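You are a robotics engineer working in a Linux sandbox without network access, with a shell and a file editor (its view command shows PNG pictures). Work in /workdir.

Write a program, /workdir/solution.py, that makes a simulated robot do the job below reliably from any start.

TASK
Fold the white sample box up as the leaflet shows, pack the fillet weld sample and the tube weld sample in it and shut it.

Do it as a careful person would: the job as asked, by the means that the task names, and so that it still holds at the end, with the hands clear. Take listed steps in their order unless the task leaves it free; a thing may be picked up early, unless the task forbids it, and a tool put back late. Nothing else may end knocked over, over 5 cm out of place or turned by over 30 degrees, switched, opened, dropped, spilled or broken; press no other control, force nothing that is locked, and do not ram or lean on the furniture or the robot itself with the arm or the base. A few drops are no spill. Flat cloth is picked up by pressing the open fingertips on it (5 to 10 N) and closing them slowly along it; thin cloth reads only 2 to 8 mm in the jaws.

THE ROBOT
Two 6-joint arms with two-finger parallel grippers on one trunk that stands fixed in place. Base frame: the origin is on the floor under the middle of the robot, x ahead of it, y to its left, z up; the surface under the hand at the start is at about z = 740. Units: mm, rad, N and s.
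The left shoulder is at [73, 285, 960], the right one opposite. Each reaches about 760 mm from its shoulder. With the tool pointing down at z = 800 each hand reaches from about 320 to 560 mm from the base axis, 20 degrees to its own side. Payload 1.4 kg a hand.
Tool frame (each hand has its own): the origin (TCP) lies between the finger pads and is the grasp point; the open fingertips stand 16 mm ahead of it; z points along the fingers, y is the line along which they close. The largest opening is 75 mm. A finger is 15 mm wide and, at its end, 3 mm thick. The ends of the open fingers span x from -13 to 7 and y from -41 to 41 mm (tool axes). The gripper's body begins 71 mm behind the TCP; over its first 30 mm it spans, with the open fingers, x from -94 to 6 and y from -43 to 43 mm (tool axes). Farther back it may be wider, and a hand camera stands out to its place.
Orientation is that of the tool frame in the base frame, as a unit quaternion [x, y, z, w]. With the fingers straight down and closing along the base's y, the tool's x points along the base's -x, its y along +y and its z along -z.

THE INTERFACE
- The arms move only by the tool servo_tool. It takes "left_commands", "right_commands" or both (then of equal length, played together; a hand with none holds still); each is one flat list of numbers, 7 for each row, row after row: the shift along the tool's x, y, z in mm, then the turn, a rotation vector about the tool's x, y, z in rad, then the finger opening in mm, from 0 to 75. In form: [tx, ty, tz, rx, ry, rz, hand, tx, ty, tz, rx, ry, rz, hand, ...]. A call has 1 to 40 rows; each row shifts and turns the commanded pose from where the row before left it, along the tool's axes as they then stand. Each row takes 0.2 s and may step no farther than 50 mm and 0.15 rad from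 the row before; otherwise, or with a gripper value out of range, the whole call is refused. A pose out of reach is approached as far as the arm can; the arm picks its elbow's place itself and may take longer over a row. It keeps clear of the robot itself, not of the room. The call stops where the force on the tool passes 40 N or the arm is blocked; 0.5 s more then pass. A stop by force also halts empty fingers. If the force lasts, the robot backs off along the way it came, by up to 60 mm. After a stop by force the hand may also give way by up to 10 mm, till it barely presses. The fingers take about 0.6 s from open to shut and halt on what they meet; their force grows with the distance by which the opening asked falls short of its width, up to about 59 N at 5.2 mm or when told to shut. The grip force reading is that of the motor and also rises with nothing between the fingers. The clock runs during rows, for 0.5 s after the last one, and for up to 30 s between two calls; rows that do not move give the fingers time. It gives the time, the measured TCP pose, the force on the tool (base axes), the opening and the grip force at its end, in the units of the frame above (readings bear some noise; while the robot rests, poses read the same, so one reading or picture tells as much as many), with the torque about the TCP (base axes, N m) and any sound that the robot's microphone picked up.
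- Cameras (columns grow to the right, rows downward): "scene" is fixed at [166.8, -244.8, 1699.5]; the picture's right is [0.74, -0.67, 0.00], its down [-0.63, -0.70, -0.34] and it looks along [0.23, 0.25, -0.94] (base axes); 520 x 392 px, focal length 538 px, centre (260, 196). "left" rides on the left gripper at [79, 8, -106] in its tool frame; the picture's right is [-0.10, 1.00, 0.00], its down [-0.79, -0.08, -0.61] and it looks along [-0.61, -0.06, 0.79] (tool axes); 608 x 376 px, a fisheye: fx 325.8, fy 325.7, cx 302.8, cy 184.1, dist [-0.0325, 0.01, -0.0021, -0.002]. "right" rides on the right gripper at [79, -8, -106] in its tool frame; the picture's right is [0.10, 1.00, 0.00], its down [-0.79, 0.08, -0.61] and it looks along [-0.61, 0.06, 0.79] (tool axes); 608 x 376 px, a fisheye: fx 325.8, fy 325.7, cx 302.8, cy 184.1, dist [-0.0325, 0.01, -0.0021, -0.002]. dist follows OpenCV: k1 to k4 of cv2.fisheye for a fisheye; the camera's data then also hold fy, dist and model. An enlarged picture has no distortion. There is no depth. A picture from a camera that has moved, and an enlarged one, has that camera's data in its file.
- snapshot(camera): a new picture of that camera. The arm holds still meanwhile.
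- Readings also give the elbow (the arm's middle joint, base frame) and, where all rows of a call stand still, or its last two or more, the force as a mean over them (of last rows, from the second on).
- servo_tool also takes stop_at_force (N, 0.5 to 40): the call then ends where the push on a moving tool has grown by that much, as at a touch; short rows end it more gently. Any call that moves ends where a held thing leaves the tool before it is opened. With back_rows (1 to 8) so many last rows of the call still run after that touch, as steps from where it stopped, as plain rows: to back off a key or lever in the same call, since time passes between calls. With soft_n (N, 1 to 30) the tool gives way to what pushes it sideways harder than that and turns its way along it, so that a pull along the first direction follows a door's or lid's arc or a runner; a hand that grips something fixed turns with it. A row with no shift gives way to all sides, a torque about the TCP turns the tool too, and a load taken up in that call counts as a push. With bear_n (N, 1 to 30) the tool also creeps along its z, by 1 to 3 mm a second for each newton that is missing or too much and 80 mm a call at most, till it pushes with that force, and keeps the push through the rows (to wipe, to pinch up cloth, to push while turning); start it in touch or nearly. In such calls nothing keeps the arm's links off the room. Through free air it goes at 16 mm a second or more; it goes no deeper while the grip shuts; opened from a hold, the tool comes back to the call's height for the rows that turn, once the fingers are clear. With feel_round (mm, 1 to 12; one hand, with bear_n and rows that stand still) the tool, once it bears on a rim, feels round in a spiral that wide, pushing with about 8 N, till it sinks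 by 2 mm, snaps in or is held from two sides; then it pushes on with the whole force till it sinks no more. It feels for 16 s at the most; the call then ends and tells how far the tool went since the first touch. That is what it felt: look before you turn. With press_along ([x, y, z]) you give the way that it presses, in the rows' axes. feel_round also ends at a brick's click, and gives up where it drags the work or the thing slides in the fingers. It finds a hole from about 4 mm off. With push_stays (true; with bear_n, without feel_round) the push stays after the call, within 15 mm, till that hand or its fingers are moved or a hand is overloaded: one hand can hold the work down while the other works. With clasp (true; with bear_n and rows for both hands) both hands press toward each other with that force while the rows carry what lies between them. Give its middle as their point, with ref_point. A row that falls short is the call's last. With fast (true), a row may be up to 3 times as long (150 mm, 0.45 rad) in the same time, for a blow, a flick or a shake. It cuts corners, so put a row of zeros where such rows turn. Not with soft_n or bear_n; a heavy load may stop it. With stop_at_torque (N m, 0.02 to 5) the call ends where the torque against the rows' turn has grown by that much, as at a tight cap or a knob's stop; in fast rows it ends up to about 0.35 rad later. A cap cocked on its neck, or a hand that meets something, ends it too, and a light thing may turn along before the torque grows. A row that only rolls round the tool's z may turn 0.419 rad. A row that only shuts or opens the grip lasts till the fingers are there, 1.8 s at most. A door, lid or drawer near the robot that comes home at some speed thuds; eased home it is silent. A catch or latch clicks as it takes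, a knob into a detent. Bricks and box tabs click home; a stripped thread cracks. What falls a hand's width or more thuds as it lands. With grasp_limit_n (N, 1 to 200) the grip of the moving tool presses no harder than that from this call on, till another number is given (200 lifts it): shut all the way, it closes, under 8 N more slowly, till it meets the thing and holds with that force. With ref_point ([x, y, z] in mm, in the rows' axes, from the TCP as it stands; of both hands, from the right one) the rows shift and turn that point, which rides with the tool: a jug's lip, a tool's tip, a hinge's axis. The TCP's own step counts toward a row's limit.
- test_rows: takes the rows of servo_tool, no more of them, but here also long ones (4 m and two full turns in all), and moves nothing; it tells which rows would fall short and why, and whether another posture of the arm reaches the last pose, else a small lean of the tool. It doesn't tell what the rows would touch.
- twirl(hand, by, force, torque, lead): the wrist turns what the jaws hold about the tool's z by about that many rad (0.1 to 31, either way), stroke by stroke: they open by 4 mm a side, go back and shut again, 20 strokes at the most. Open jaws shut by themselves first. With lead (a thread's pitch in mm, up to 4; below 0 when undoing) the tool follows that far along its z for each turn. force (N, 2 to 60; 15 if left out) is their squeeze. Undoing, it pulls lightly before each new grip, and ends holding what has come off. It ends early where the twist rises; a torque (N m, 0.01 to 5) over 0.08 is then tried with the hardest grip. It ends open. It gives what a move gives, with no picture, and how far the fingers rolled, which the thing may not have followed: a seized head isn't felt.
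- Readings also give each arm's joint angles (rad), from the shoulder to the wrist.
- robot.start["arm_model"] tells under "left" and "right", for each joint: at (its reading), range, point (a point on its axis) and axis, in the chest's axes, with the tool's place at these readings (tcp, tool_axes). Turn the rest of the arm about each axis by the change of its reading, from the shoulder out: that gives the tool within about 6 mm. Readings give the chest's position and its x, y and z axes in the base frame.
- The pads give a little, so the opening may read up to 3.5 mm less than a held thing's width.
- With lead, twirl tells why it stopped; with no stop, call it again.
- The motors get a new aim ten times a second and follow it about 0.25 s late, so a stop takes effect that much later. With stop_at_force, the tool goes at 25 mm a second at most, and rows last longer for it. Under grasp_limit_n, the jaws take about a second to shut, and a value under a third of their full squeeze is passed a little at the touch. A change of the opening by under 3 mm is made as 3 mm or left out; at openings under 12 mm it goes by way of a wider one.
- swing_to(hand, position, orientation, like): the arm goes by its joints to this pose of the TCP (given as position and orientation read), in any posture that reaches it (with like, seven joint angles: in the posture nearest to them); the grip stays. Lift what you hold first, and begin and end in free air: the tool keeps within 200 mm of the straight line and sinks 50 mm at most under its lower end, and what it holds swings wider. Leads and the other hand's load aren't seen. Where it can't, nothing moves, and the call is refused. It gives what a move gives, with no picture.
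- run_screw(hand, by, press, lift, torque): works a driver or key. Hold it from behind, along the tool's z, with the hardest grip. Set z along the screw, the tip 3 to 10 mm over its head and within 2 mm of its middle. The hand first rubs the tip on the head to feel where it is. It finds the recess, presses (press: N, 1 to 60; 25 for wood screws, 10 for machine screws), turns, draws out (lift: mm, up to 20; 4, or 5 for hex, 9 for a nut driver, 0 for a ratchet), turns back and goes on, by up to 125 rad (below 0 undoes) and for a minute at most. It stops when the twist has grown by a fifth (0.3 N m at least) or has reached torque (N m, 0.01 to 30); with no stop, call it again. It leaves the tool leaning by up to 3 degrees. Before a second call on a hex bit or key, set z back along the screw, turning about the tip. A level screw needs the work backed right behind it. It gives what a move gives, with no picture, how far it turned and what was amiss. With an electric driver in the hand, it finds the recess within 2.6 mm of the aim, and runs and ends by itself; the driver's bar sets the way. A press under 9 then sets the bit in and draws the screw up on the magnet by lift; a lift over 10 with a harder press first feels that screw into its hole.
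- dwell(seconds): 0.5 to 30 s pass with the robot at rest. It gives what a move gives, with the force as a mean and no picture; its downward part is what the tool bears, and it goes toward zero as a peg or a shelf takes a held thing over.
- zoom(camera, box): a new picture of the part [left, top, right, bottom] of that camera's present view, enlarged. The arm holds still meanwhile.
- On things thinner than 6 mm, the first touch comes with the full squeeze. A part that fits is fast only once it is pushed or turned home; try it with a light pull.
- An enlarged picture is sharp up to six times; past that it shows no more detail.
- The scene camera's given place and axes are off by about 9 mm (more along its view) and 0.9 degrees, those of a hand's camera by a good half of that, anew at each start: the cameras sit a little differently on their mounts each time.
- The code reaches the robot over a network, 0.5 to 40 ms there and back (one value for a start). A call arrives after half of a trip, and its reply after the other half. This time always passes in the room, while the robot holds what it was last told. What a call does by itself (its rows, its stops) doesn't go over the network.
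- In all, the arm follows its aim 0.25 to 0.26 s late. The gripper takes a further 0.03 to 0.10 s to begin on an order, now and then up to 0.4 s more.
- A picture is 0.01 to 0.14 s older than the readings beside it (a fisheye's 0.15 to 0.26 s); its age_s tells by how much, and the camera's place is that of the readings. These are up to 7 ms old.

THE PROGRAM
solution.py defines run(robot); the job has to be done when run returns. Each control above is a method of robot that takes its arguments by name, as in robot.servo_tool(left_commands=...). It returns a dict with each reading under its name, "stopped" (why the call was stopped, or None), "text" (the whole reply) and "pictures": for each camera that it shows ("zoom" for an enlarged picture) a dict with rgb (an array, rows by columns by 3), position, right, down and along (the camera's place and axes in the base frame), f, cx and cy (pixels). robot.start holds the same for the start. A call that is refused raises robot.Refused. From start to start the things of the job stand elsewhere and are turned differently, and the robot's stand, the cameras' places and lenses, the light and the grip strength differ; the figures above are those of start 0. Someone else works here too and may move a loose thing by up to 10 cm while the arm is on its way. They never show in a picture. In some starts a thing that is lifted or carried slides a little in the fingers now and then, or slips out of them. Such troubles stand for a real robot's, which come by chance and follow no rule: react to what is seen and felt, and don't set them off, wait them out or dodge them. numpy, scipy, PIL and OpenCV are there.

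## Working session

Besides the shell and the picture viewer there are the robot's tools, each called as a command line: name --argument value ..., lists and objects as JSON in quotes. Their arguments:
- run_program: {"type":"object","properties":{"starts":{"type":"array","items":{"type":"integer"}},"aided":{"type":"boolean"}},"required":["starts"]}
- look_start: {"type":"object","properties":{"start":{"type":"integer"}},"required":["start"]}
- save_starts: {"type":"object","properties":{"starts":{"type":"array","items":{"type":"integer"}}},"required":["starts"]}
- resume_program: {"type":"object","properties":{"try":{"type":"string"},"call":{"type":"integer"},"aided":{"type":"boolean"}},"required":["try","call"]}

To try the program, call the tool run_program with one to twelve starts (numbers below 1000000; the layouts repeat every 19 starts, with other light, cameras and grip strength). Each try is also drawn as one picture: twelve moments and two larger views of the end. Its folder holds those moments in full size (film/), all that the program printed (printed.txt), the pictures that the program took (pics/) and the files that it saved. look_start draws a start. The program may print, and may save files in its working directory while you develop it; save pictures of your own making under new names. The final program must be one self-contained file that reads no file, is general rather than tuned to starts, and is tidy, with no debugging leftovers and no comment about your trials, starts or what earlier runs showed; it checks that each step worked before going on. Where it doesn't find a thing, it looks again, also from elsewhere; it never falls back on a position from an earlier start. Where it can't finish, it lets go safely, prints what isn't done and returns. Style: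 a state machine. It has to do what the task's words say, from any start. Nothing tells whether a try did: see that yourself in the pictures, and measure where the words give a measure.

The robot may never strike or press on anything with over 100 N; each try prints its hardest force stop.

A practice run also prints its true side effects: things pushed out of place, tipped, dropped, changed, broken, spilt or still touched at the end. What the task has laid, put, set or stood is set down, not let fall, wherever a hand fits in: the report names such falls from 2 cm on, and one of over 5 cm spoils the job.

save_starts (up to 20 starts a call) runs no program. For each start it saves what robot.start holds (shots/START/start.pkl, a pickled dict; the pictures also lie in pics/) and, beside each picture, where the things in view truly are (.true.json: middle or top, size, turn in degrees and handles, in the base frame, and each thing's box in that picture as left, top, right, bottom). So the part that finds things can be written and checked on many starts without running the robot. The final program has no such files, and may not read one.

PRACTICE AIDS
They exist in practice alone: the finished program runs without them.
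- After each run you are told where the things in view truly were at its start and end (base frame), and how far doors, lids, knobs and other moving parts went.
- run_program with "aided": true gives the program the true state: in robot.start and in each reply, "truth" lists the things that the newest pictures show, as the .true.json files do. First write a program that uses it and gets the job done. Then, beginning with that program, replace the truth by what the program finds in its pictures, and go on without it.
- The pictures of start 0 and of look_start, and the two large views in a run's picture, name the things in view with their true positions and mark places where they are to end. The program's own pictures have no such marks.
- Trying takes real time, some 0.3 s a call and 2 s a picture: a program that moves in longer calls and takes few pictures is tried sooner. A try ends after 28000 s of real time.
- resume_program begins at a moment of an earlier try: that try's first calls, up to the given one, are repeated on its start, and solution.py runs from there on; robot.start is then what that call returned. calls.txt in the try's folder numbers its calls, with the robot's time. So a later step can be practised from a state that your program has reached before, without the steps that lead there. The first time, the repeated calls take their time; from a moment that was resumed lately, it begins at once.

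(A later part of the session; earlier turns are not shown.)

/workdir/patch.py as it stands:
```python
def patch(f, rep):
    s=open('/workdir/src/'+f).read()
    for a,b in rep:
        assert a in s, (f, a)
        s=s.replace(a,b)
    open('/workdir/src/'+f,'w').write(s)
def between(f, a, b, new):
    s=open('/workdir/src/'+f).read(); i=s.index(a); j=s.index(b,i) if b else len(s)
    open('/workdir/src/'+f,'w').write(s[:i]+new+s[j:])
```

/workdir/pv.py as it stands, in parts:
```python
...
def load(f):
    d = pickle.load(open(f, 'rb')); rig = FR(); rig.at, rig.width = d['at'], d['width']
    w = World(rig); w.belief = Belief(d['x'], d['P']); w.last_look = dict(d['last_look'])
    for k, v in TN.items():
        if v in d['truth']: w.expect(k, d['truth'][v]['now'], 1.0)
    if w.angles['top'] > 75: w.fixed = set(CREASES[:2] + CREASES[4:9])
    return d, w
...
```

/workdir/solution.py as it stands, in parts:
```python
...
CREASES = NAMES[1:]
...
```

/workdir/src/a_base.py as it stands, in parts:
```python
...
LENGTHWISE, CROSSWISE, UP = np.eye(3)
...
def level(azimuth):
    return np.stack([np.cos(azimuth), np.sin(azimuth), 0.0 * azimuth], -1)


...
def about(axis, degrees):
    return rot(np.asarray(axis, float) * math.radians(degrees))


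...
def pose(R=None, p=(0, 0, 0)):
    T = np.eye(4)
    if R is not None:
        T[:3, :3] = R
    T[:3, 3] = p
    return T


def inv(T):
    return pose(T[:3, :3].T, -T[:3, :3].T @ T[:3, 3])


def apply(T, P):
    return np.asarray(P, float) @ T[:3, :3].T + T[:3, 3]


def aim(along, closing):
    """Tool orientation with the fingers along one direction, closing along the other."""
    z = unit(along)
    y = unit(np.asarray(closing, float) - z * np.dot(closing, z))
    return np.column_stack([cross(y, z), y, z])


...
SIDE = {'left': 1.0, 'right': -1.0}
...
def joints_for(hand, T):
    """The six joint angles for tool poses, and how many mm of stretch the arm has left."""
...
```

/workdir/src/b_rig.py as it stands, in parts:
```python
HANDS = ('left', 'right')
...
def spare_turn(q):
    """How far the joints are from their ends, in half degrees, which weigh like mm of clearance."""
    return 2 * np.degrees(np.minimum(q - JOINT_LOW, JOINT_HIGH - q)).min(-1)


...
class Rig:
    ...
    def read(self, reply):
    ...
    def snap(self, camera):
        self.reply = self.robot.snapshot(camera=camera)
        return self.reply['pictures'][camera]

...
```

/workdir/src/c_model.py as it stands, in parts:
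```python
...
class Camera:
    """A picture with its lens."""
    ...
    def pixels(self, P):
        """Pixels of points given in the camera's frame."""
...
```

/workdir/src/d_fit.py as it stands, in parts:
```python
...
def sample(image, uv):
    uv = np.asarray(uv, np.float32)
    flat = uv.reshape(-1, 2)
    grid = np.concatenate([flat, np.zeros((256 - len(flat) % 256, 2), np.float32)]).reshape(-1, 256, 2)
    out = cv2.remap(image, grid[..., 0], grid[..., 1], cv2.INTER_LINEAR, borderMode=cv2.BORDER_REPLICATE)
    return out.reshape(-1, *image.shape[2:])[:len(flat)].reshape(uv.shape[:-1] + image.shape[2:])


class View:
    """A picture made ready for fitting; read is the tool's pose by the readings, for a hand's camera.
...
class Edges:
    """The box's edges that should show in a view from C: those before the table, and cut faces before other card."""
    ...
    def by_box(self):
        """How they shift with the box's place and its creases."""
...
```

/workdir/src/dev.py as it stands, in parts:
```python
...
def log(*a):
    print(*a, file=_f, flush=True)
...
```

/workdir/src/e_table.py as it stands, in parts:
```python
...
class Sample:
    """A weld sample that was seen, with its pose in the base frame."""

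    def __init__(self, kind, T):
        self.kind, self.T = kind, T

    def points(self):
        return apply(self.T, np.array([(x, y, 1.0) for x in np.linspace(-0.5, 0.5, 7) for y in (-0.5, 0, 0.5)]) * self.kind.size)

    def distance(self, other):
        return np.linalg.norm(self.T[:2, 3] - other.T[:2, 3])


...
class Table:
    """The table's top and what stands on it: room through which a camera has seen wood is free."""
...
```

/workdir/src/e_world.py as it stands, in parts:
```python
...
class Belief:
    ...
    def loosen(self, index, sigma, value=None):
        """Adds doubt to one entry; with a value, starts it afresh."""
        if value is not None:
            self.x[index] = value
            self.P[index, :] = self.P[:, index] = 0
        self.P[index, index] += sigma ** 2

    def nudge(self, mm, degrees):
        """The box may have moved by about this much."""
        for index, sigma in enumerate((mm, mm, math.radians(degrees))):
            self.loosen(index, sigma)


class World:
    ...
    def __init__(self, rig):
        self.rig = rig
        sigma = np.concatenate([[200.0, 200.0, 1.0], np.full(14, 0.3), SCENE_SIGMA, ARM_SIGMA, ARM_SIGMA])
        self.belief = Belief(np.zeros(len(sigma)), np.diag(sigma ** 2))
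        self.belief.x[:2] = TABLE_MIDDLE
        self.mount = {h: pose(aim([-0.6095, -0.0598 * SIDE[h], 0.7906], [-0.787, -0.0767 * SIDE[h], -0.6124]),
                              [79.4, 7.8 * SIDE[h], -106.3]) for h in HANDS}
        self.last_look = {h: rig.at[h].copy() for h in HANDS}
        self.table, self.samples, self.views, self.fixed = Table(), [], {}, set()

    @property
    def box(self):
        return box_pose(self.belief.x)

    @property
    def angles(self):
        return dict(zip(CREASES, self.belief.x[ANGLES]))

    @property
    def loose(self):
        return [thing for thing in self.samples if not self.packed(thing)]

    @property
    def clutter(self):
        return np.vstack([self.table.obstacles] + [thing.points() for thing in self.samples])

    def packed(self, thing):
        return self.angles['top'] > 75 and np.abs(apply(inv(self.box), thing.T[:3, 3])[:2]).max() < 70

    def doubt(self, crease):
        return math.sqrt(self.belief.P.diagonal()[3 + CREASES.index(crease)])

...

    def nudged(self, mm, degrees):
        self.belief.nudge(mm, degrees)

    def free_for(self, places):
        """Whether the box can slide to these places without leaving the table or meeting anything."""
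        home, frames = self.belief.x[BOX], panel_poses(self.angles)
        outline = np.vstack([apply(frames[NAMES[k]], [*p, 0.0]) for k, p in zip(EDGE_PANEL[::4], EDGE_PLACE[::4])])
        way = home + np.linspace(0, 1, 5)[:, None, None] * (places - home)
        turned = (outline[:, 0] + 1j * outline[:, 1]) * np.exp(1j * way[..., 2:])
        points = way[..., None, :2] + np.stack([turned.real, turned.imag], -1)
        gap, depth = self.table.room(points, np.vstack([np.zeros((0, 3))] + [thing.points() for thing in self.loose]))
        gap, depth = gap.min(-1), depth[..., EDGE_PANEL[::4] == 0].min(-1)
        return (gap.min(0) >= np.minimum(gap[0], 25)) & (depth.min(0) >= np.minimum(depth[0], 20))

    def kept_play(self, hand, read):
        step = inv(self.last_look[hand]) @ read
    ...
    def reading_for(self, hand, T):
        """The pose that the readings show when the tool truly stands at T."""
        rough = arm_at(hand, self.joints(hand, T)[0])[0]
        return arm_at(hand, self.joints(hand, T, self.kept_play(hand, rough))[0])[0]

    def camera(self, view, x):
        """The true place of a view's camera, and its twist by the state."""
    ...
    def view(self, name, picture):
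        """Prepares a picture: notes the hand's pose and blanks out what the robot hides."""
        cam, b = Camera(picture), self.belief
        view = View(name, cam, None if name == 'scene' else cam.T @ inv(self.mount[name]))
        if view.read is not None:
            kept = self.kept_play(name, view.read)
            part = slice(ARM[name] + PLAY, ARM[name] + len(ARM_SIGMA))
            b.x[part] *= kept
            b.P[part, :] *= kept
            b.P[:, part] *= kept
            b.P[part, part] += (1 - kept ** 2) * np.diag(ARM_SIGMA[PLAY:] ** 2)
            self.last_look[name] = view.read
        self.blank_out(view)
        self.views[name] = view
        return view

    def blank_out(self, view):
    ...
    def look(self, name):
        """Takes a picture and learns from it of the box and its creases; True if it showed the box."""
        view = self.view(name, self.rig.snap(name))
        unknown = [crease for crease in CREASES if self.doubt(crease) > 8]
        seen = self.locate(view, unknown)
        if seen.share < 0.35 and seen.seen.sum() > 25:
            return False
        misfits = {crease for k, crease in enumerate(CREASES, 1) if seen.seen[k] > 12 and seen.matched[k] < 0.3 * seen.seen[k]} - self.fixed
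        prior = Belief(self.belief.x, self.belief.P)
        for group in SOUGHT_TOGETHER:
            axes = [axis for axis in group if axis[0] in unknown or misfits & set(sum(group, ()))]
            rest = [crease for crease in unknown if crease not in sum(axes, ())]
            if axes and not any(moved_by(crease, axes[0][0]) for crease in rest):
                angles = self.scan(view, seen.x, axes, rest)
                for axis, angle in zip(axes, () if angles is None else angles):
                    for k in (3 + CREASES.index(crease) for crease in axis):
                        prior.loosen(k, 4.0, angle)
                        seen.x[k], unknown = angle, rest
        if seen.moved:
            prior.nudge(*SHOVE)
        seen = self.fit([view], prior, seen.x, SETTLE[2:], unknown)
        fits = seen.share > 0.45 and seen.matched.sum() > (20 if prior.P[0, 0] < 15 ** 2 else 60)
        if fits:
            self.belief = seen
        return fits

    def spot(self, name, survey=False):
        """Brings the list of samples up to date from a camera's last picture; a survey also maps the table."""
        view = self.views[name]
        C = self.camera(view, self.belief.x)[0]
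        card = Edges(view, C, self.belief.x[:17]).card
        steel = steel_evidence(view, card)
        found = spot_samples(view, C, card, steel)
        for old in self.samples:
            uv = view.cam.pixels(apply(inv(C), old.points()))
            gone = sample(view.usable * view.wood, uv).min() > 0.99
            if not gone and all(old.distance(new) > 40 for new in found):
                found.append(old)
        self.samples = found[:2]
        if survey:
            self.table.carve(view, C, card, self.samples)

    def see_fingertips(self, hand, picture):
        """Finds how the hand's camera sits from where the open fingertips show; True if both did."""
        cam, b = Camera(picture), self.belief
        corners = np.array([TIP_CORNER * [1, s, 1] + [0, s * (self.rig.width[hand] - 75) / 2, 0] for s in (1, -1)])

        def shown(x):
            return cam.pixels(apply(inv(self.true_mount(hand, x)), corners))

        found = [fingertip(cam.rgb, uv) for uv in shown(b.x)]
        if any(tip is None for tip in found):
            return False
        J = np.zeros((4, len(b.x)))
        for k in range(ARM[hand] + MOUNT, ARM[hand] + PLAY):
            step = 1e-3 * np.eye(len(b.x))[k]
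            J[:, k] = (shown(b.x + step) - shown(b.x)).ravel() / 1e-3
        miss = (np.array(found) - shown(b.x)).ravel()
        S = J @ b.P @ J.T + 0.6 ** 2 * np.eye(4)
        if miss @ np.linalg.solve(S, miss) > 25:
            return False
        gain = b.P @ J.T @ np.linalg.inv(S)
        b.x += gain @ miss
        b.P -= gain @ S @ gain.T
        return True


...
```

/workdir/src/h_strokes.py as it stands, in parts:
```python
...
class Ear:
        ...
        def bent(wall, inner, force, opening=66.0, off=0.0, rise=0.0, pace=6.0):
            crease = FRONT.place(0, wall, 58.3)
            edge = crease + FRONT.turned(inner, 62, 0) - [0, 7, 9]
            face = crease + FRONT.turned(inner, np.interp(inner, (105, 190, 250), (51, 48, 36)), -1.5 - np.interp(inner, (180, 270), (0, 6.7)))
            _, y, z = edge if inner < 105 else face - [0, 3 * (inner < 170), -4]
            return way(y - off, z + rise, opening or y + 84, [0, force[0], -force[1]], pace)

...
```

```bash
cd /workdir; cat fake.py why.py pv.py t32.py t33.py; ls; ls shots/0 shots/0/pics
```

```text
# offline stand-in: a robot that follows its commands exactly (no contact), for planning checks
exec(open('/workdir/viz.py').read())
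import time
class Fake:
    Refused = RuntimeError
    def __init__(self, at=None):
        self.at = {h: (STANDBY[h] if at is None else at[h]).copy() for h in HANDS}; self.w = {h: 75.0 for h in HANDS}; self.n = 0; self.rows = 0
        self.start = self.reply()
    def reply(self):
        r = dict(text='', stopped=None)
        for h in HANDS:
            r.update({h + '_position': self.at[h][:3, 3], h + '_orientation': Rotation.from_matrix(self.at[h][:3, :3]).as_quat(), h + '_force': [0] * 3, h + '_torque': [0] * 3,
                      h + '_width': self.w[h], h + '_gripper_force': 0, h + '_joint angles': np.insert(joints_for(h, self.at[h])[0], 2, 0)})
        return r
    def test_rows(self, **k): return dict(text='')
    def servo_tool(self, **k):
        self.n += 1; self.rows += max(len(k.get(h + '_commands', [])) for h in HANDS) // 7
        for h in HANDS: self.at[h] = self.rig.goal[h].copy(); self.w[h] = self.rig.opening[h]
        return self.reply()
World.look = lambda *a, **k: None
def offline(x=None, y=None, yaw=None, ck=None):
    if ck:
        run, name = ck.split('/'); d = pickle.load(open(glob.glob('/workdir/runs/%s*/ck_%s.pkl' % (run, name))[0], 'rb'))
        f = Fake(d['rig']['at']); rig = Rig(f); rig.__dict__.update(d['rig']); w = World(rig); b = d['w'].pop('belief'); w.__dict__.update(d['w']); w.belief.__dict__.update(b); c = Crew(w)
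        if d['hold']: c.hold = Hold(None, None, -23.0 * UP, 0.0); c.hold.__dict__.update(d['hold'])
    else:
        f = Fake(); rig = Rig(f); w = World(rig); c = Crew(w); w.belief.x[:3] = x, y, math.radians(yaw)
    f.rig = rig
    return c, w, rig
def desc(s, h=None):
    if s is None: return 'NONE'
    T = s.ways[2].T
    return '%s z%s x%s' % (s.hand[0], (T[:3, 2] * 10).round().astype(int), (T[:3, 0] * 10).round().astype(int)) + (' hold %s z%s x%s' % (apply(h.T, TIP)[:2].round(), (h.T[:3, 2] * 10).round().astype(int), (h.T[:3, 0] * 10).round().astype(int)) if h else '')
exec(open('/workdir/fake.py').read())
def why(c, strokes, spots, worked, sweep=(), n=4):
    w=c.world; rows=[]; B=w.box; card=c.card(worked)
    for s in strokes:
        p=c.poses(s.hand,s.ways)
        asked=loaded(s.hand,p.q,np.array([x.push for x in s.ways])@B[:3,:3].T)
        parts=dict(stretch=4*w.joints(s.hand,p.T)[1],bend=np.degrees(np.minimum(p.q[:,2],asked[:,2])-FOREARM_BEND)-5,turn=spare_turn(p.q),turnA=spare_turn(asked)+4,trunk=np.minimum(trunk_gap(p.read),trunk_gap(p.asked))-3,
                   table=(p.true[:, :, 2] - RADII - TABLE)[:, PAST_FINGERS].min(1),card=p.gap_to(card,8))
        T=s.ways[2].T
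        rows.append((-min(v.min() for v in parts.values()),'%s z%s x%s w%d '%(s.hand[0],(T[:3,2]*10).round().astype(int),(T[:3,0]*10).round().astype(int),s.ways[2].opening)+' '.join('%s %.0f@%d'%(k,v.min(),v.argmin()) for k,v in parts.items() if v.min()<25)))
    for r in sorted(rows)[:n]: print('   ',r[1])
def state(w, **A): w.belief.x[ANGLES]=[A.get(k,0) for k in CREASES]
def show(c, *args):
    t=time.time(); r=c.choose(*args); print('%.0f'%r[0], desc(r[1], r[2]), '%.1fs'%(time.time()-t)); return r
from viz import *
import time
class FR: pass
def load(f):
    d = pickle.load(open(f, 'rb')); rig = FR(); rig.at, rig.width = d['at'], d['width']
    w = World(rig); w.belief = Belief(d['x'], d['P']); w.last_look = dict(d['last_look'])
    for k, v in TN.items():
        if v in d['truth']: w.expect(k, d['truth'][v]['now'], 1.0)
    if w.angles['top'] > 75: w.fixed = set(CREASES[:2] + CREASES[4:9])
    return d, w
def overlay(w, v, x, s=1):
    e = Edges(v, w.camera(v, x)[0], x[:17]); h = e.hits(1.5) / e.weight
    im = cv2.resize(np.clip(v.cam.rgb * (190 / np.percentile(v.cam.rgb, 97)), 0, 255).astype(np.uint8), None, fx=s, fy=s)
    for p, k in zip(e.uv, h): cv2.circle(im, tuple(int(u) for u in (p + .5) * s), 1, (0, 255, 0) if k > 0.5 else (255, 0, 0), -1)
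    return im
from pv import *
import json
ims=[]
for k in range(19):
    st=pickle.load(open('shots/%d/start.pkl'%k,'rb'))
    rb=FR(); rb.start=st; rig=Rig(rb); rig.snap=lambda n: st['pictures'][n]
    w=World(rig); w.belief.x[:2]=420,60
    t=time.time(); ok=w.look('scene'); t1=time.time()-t; w.spot('scene',True); t2=time.time()-t-t1
    th={x['name']:x for x in (lambda j: j if isinstance(j,list) else j['things'])(json.load(open('shots/%d/pics/000_scene.true.json'%k)))}
    b=th['white sample box']
    out=''
    for s in w.samples:
        n=min((n for n in th if 'weld sample' in n),key=lambda n:np.linalg.norm(th[n]['centre'][:2]-s.T[:2,3]))
        out+=' %s/%s %s %.0f'%(s.kind.name[:3],n[:3],(s.T[:2,3]-th[n]['centre'][:2]).round(),(math.degrees(math.atan2(s.T[1,0],s.T[0,0]))-th[n]['yaw']+90)%180-90)
    print(k,ok,'%.2f/%d'%(w.belief.share,w.belief.seen.sum()),(w.belief.x[:3]*[1,1,57.3]-[*b['centre'][:2],b['yaw']]),'t %.1f %.1f'%(t1,t2),out,len(w.table.obstacles))
    m=np.dstack([w.table.blocked.sum(-1)*19,w.table.top*90,w.table.free[...,0]*120]).astype(np.uint8)[::-1,::-1]
    ims.append(cv2.resize(m,None,fx=2,fy=2,interpolation=cv2.INTER_NEAREST))
sheet(ims,5,labels=list(range(19)))
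from pv import *
rng=np.random.default_rng(1)
fs=[f for r in ('063','064','068') for f in sorted(glob.glob('/workdir/runs/%s*/d*_[lr]*.pkl'%r))]
stat={}
for f in fs:
    d,w=load(f); w.rig.snap=lambda n:d['pic']
    b=d['truth'].get('white sample box'); true=dict(w.angles)
    if not b: continue
    base=Belief(w.belief.x,w.belief.P); ll=dict(w.last_look); out=''
    groups=[g for g in SOUGHT_TOGETHER if abs(true[g[0][0]])>5 or g[-1][0]=='lid' and true['lid']>5]
    for g in [groups[i] for i in rng.permutation(len(groups))[:2]]:
        w.belief=Belief(base.x,base.P); w.last_look=dict(ll); w.nudged(4,1.5); cs=sum(g,())
        for c in cs: w.expect(c,true[c]+rng.normal()*15,30)
        t=time.time(); ok=w.look(d['cam']); t=time.time()-t
        known=ok and w.doubt(cs[0])<8
        err=[w.angles[c]-true[c] for c in cs]; sd=[w.doubt(c) for c in cs]
        if known and max(abs(e) for e in (err if len(cs)<3 else [err[0],(err[1]+err[2])/2]))>4: print('BAD',f[14:],cs,np.array([true[c] for c in cs]),np.array(err),np.array(sd),'%.2f'%w.belief.share)
        stat.setdefault(cs[0].rstrip('+-'),[]).append((known,err[0] if known else 0,t,sd[0] if known else 0))
for k,v in stat.items():
    v=np.array(v,float);n=v[:,0].sum(); print(k,len(v),'known',n,'mean %.1f rms %.1f sd %.1f t %.1f'%(v[:,1].sum()/max(n,1),np.sqrt((v[:,1]**2).sum()/max(n,1)),v[:,3].sum()/max(n,1),v[:,2].mean()))
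exp1.py
exp10.py
exp11.py
exp12.py
exp13.py
exp14.py
exp15.py
exp16.py
exp17.py
exp2.py
exp3.py
exp4.py
exp5.py
exp6.py
exp7.py
exp8.py
exp9.py
fake.py
geo.py
last.sh
layouts.txt
mk.sh
mont.py
patch.py
pics
pv.py
rect.py
rect2.py
runs
shots
solution.py
src
src_bak_066
start0
t1.py
t10.py
t11.py
t12.py
t13.py
t14.py
t15.py
t16.py
t17.py
t18.py
t19.py
t2.py
t20.py
t21.py
t22.py
t3.py
t30.py
t31.py
t32.py
t33.py
t34.py
t35.py
t4.py
t5.py
t6.py
t7.py
t8.py
t9.py
tmp
top.py
viz.py
why.py
shots/0:
pics
start.pkl

shots/0/pics:
000_left.json
000_left.png
000_left.true.json
000_right.json
000_right.png
000_right.true.json
000_scene.json
000_scene.png
000_scene.true.json
```

View /workdir/start0/pics/000_scene.png

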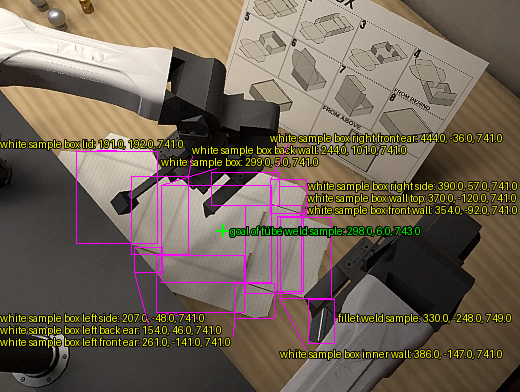

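```bash
cd /workdir && cp -r src src_bak_069 && cat viz.py && python3 - <<'E'
import json,numpy as np
for k in range(19):
    j=json.load(open('shots/%d/pics/000_scene.true.json'%k)); j=j if isinstance(j,list) else j['things']
    c=json.load(open('shots/%d/pics/000_scene.json'%k))
    import pickle; st=pickle.load(open('shots/%d/start.pkl'%k,'rb'))
    print(k,np.round(c['position']).astype(int),np.round(c['along'],2),int(c['f']),'L',np.round(st['left_position']).astype(int),'R',np.round(st['right_position']).astype(int),[(t['name'][:8],[int(v) for v in t['centre']],int(t.get('yaw',0))) for t in j if 'sample' not in t['name']][:3])
E
```

```text
import sys,pickle,glob,re
src=''.join(open(f).read() for f in sorted(glob.glob('/workdir/src/[a-y]_*.py')))
exec(compile(src,'lib','exec'))
np.set_printoptions(precision=1,suppress=True,linewidth=200)
TN={'side+':'right side','side-':'left side','back ear+':'right back ear','back ear-':'left back ear','front ear+':'right front ear','front ear-':'left front ear','front':'front wall','top':'wall top','inner':'inner wall','back':'back wall','lid':'lid','wing+':'right lid wing','wing-':'left lid wing','flap':'lid flap'}
def tstate(th):
    b=th['white sample box']
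    return pose(rot([0,0,math.radians(b['yaw'])]),[*b['centre'][:2],740]),{k:th[v]['now'] for k,v in TN.items() if v in th}
def draw(cam,CB,ang,img=None,col=(0,255,0),s=1):
    """CB: box -> camera"""
    if img is None: img=cv2.resize(cam.rgb,None,fx=s,fy=s,interpolation=cv2.INTER_CUBIC)
    for n,T in panel_poses(ang).items():
        o=np.array(PANELS[n][3]);M=CB@T
        z=1.5*np.sign(inv(M)[2,3])
        pts=np.concatenate([np.linspace(o[i],o[(i+1)%len(o)],12) for i in range(len(o))])
        P=apply(M,np.c_[pts,np.full(len(pts),z)])
        uv=(cam.pixels(P)+.5)*s-.5
        if (P[:,2]>-20).all(): cv2.polylines(img,[np.round(uv*16).astype(np.int32)],True,col,1,cv2.LINE_AA,4)
    return img
def sheet(ims,cols,out='/workdir/tmp/a.png',scale=1,labels=None):
    h=max(i.shape[0] for i in ims);w=max(i.shape[1] for i in ims);cols=min(cols,len(ims))
    W=np.zeros((h*((len(ims)+cols-1)//cols),w*cols,3),np.uint8)
    for j,i in enumerate(ims):
        W[h*(j//cols):h*(j//cols)+i.shape[0],w*(j%cols):w*(j%cols)+i.shape[1]]=i
        if labels: cv2.putText(W,str(labels[j]),(w*(j%cols)+4,h*(j//cols)+16),0,0.55,(255,255,0),1,cv2.LINE_AA)
    if scale!=1: W=cv2.resize(W,None,fx=scale,fy=scale,interpolation=cv2.INTER_AREA)
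    cv2.imwrite(out,W[...,::-1])
0 [ 167 -245 1700] [ 0.22  0.25 -0.94] 538 L [273  13 953] R [ 280 -277 1028] []
1 [  36  788 1761] [ 0.25 -0.62 -0.74] 538 L [272  29 953] R [ 367 -334  952] []
2 [-602 1385 2326] [ 0.46 -0.61 -0.65] 538 L [290 418 990] R [ 319 -231  953] [('large ba', [396, 520, 766], -90), ('large ba', [396, 590, 766], -90), ('small ba', [466, 520, 760], -90)]
3 [ 415  879 1418] [ 0.06 -0.74 -0.67] 406 L [293 160 976] R [319 -95 953] []
4 [  15  607 1505] [ 0.38 -0.55 -0.74] 526 L [306 130 952] R [259 -76 993] []
5 [ 509  864 1362] [ 0.03 -0.8  -0.6 ] 412 L [301 147 986] R [ 286 -172  997] []
6 [ 569  585 1441] [-0.12 -0.71 -0.7 ] 483 L [315 347 948] R [ 276 -369  993] [('leaflet', [668, -362, 873], -148)]
7 [  57 1044 1598] [ 0.38 -0.69 -0.61] 538 L [333 214 952] R [265 -67 977] []
8 [ 286   84 1843] [ 0.19 -0.05 -0.98] 443 L [379 218 952] R [ 316 -105  953] []
9 [-338 1064 2061] [ 0.4  -0.58 -0.71] 538 L [366 464 952] R [ 329 -217  972] [('large ba', [396, 570, 766], -90), ('small ba', [466, 570, 760], -90), ('large ba', [396, 640, 766], -90)]
10 [ 277  767 1476] [ 0.16 -0.64 -0.75] 415 L [ 308  121 1000] R [ 258  -92 1004] []
11 [ 370  885 1455] [ 0.12 -0.72 -0.68] 382 L [260 470 952] R [ 312 -120  953] [('large ba', [446, 620, 766], -90), ('large ba', [446, 690, 766], -90), ('small ba', [516, 620, 760], -90)]
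12 [  33  718 1343] [ 0.34 -0.7  -0.62] 467 L [314 110 953] R [ 343 -195  952] []
13 [ 415  812 1563] [ 0.04 -0.68 -0.73] 413 L [309 541 952] R [264 -73 993] [('large ba', [446, 670, 766], -90), ('large ba', [446, 740, 766], -90), ('small ba', [516, 670, 760], -90)]
14 [ 154 -497 1689] [ 0.17  0.48 -0.86] 355 L [ 293  162 1026] R [ 270 -459 1011] []
15 [ 277  888 1391] [ 0.2  -0.76 -0.62] 494 L [354 177 953] R [ 360 -163  954] []
16 [ 246  732 1439] [ 0.24 -0.7  -0.67] 410 L [318  90 952] R [ 324 -228  986] []
17 [ 284  724 1391] [ 0.18 -0.77 -0.61] 459 L [323  90 952] R [ 232 -498  950] []
18 [  52 -393 2143] [ 0.18  0.22 -0.96] 476 L [272  28 983] R [ 317 -236  952] []
```

```bash
cd /workdir && python3 - <<'E'
from patch import *
patch('e_table.py',[
('''    """A weld sample that was seen, with its pose in the base frame."""

    def __init__(self, kind, T):
        self.kind, self.T = kind, T
''','''    """A weld sample that was seen, with its pose in the base frame; packed once a hand has set it down in the box."""

    def __init__(self, kind, T, packed=False):
        self.kind, self.T, self.packed = kind, T, packed
'''),
])
patch('e_world.py',[
('''        self.table, self.samples, self.views, self.fixed = Table(), [], {}, set()
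''','''        self.table, self.samples, self.views, self.fixed, self.tips_seen = Table(), [], {}, set(), set()
'''),
('''    @property
    def loose(self):
        return [thing for thing in self.samples if not self.packed(thing)]

''','''    @property
    def loose(self):
        return [thing for thing in self.samples if not thing.packed]

    @property
    def unknown(self):
        return [crease for crease in CREASES if self.doubt(crease) > 8]

'''),
('''[thing.points() for thing in self.samples])

    def packed(self, thing):
        return self.angles['top'] > 75 and np.abs(apply(inv(self.box), thing.T[:3, 3])[:2]).max() < 70
''','''[thing.points() for thing in self.loose])

    def in_box(self, thing):
        return np.abs(apply(inv(self.box), thing.T[:3, 3])[:2]).max() < 70
'''),
('''    def nudged(self, mm, degrees):
        self.belief.nudge(mm, degrees)
''','''    def bent(self, crease, sigma):
        self.belief.loosen(3 + CREASES.index(crease), sigma)

    def nudged(self, mm, degrees):
        self.belief.nudge(mm, degrees)
'''),
('''        cam, b = Camera(picture), self.belief
        view = View(name, cam, None if name == 'scene' else cam.T @ inv(self.mount[name]))
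        if view.read is not None:
''','''        cam, b = Camera(picture), self.belief
        view = View(name, cam, None if name == 'scene' else cam.T @ inv(self.mount[name]))
        if view.read is not None:
            if name not in self.tips_seen and self.rig.width[name] > 70 and self.see_fingertips(name, cam):
                self.tips_seen.add(name)
'''),
('''    def see_fingertips(self, hand, picture):
        """Finds how the hand's camera sits from where the open fingertips show; True if both did."""
        cam, b = Camera(picture), self.belief
''','''    def see_fingertips(self, hand, cam):
        """Finds how the hand's camera sits from where the open fingertips show; True if both did."""
        b = self.belief
'''),
('''        view = self.view(name, self.rig.snap(name))
        unknown = [crease for crease in CREASES if self.doubt(crease) > 8]
''','''        view, unknown = self.view(name, self.rig.snap(name)), self.unknown
'''),
('''    def spot(self, name, survey=False):''','''    def clarity(self, hand, T, creases):
        """How well a hand's camera would show the box and these creases from a true pose."""
        view, x = copy.copy(self.views[hand]), self.belief.x
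        view.read = self.reading_for(hand, T)
        self.blank_out(view)
        edges = Edges(view, self.camera(view, x)[0], x[:17])
        shifts = np.abs(edges.by_box()[:, [3 + CREASES.index(crease) for crease in creases]])
        return np.log(1 + edges.weight @ shifts).sum() / max(len(creases), 1) + math.log(1 + min(edges.weight.sum(), 150))

    def spot(self, name, survey=False):'''),
('''        for old in self.samples:
            uv = view.cam.pixels(apply(inv(C), old.points()))
            gone = sample(view.usable * view.wood, uv).min() > 0.99
            if not gone and all(old.distance(new) > 40 for new in found):
                found.append(old)
        self.samples = found[:2]
''','''        kept = [old for old in self.samples if old.packed]
        found = [new for new in found if not any(old.distance(new) < 40 for old in kept)]
        for old in self.loose:
            uv = view.cam.pixels(apply(inv(C), old.points()))
            gone = sample(view.usable * view.wood, uv).min() > 0.99
            if not gone and all(old.distance(new) > 40 for new in found):
                found.append(old)
        self.samples = (kept + found)[:2]
'''),
])
E
python3 - <<'E'
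exec(open('/workdir/viz.py').read())
for h in ['right']:
  for p,tilt,toward in [((300,330,1050),0,0),((330,130,1040),0,0),((330,130,1000),0,0),((420,230,1050),25,0),((450,200,1030),30,20),((400,60,1030),20,60),((330,430,1030),10,-60),((500,300,1000),35,0)]:
    for hand in HANDS:
        s=SIDE[hand]
        a=math.radians(-s*toward)
        R=about(level(a+math.pi/2),-tilt)@about(UP,-s*toward)@aim(-UP,CROSSWISE)
        T=pose(R,np.array(p)*[1,s,1]); q,st=joints_for(hand,T)
        print(hand,p,tilt,toward,R[:,2].round(2),'stretch %.0f turn %.0f'%(st,spare_turn(q)))
E
```

```text
left (300, 330, 1050) 0 0 [ 0.  0. -1.] stretch 92 turn -7
right (300, 330, 1050) 0 0 [ 0.  0. -1.] stretch 92 turn -7
left (330, 130, 1040) 0 0 [ 0.  0. -1.] stretch 51 turn -11
right (330, 130, 1040) 0 0 [ 0.  0. -1.] stretch 51 turn -11
left (330, 130, 1000) 0 0 [ 0.  0. -1.] stretch 78 turn 9
right (330, 130, 1000) 0 0 [ 0.  0. -1.] stretch 78 turn 9
left (420, 230, 1050) 25 0 [ 0.4 -0.  -0.9] stretch 82 turn 42
right (420, 230, 1050) 25 0 [ 0.4 -0.  -0.9] stretch 82 turn 42
left (450, 200, 1030) 30 20 [ 0.5 -0.2 -0.9] stretch 91 turn 64
right (450, 200, 1030) 30 20 [ 0.5  0.2 -0.9] stretch 91 turn 64
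left (400, 60, 1030) 20 60 [ 0.2 -0.3 -0.9] stretch 41 turn 25
right (400, 60, 1030) 20 60 [ 0.2  0.3 -0.9] stretch 41 turn 25
left (330, 430, 1030) 10 -60 [ 0.1  0.1 -1. ] stretch 94 turn 16
right (330, 430, 1030) 10 -60 [ 0.1 -0.1 -1. ] stretch 94 turn 16
left (500, 300, 1000) 35 0 [ 0.6 -0.  -0.8] stretch 104 turn 91
right (500, 300, 1000) 35 0 [ 0.6 -0.  -0.8] stretch 104 turn 91
```

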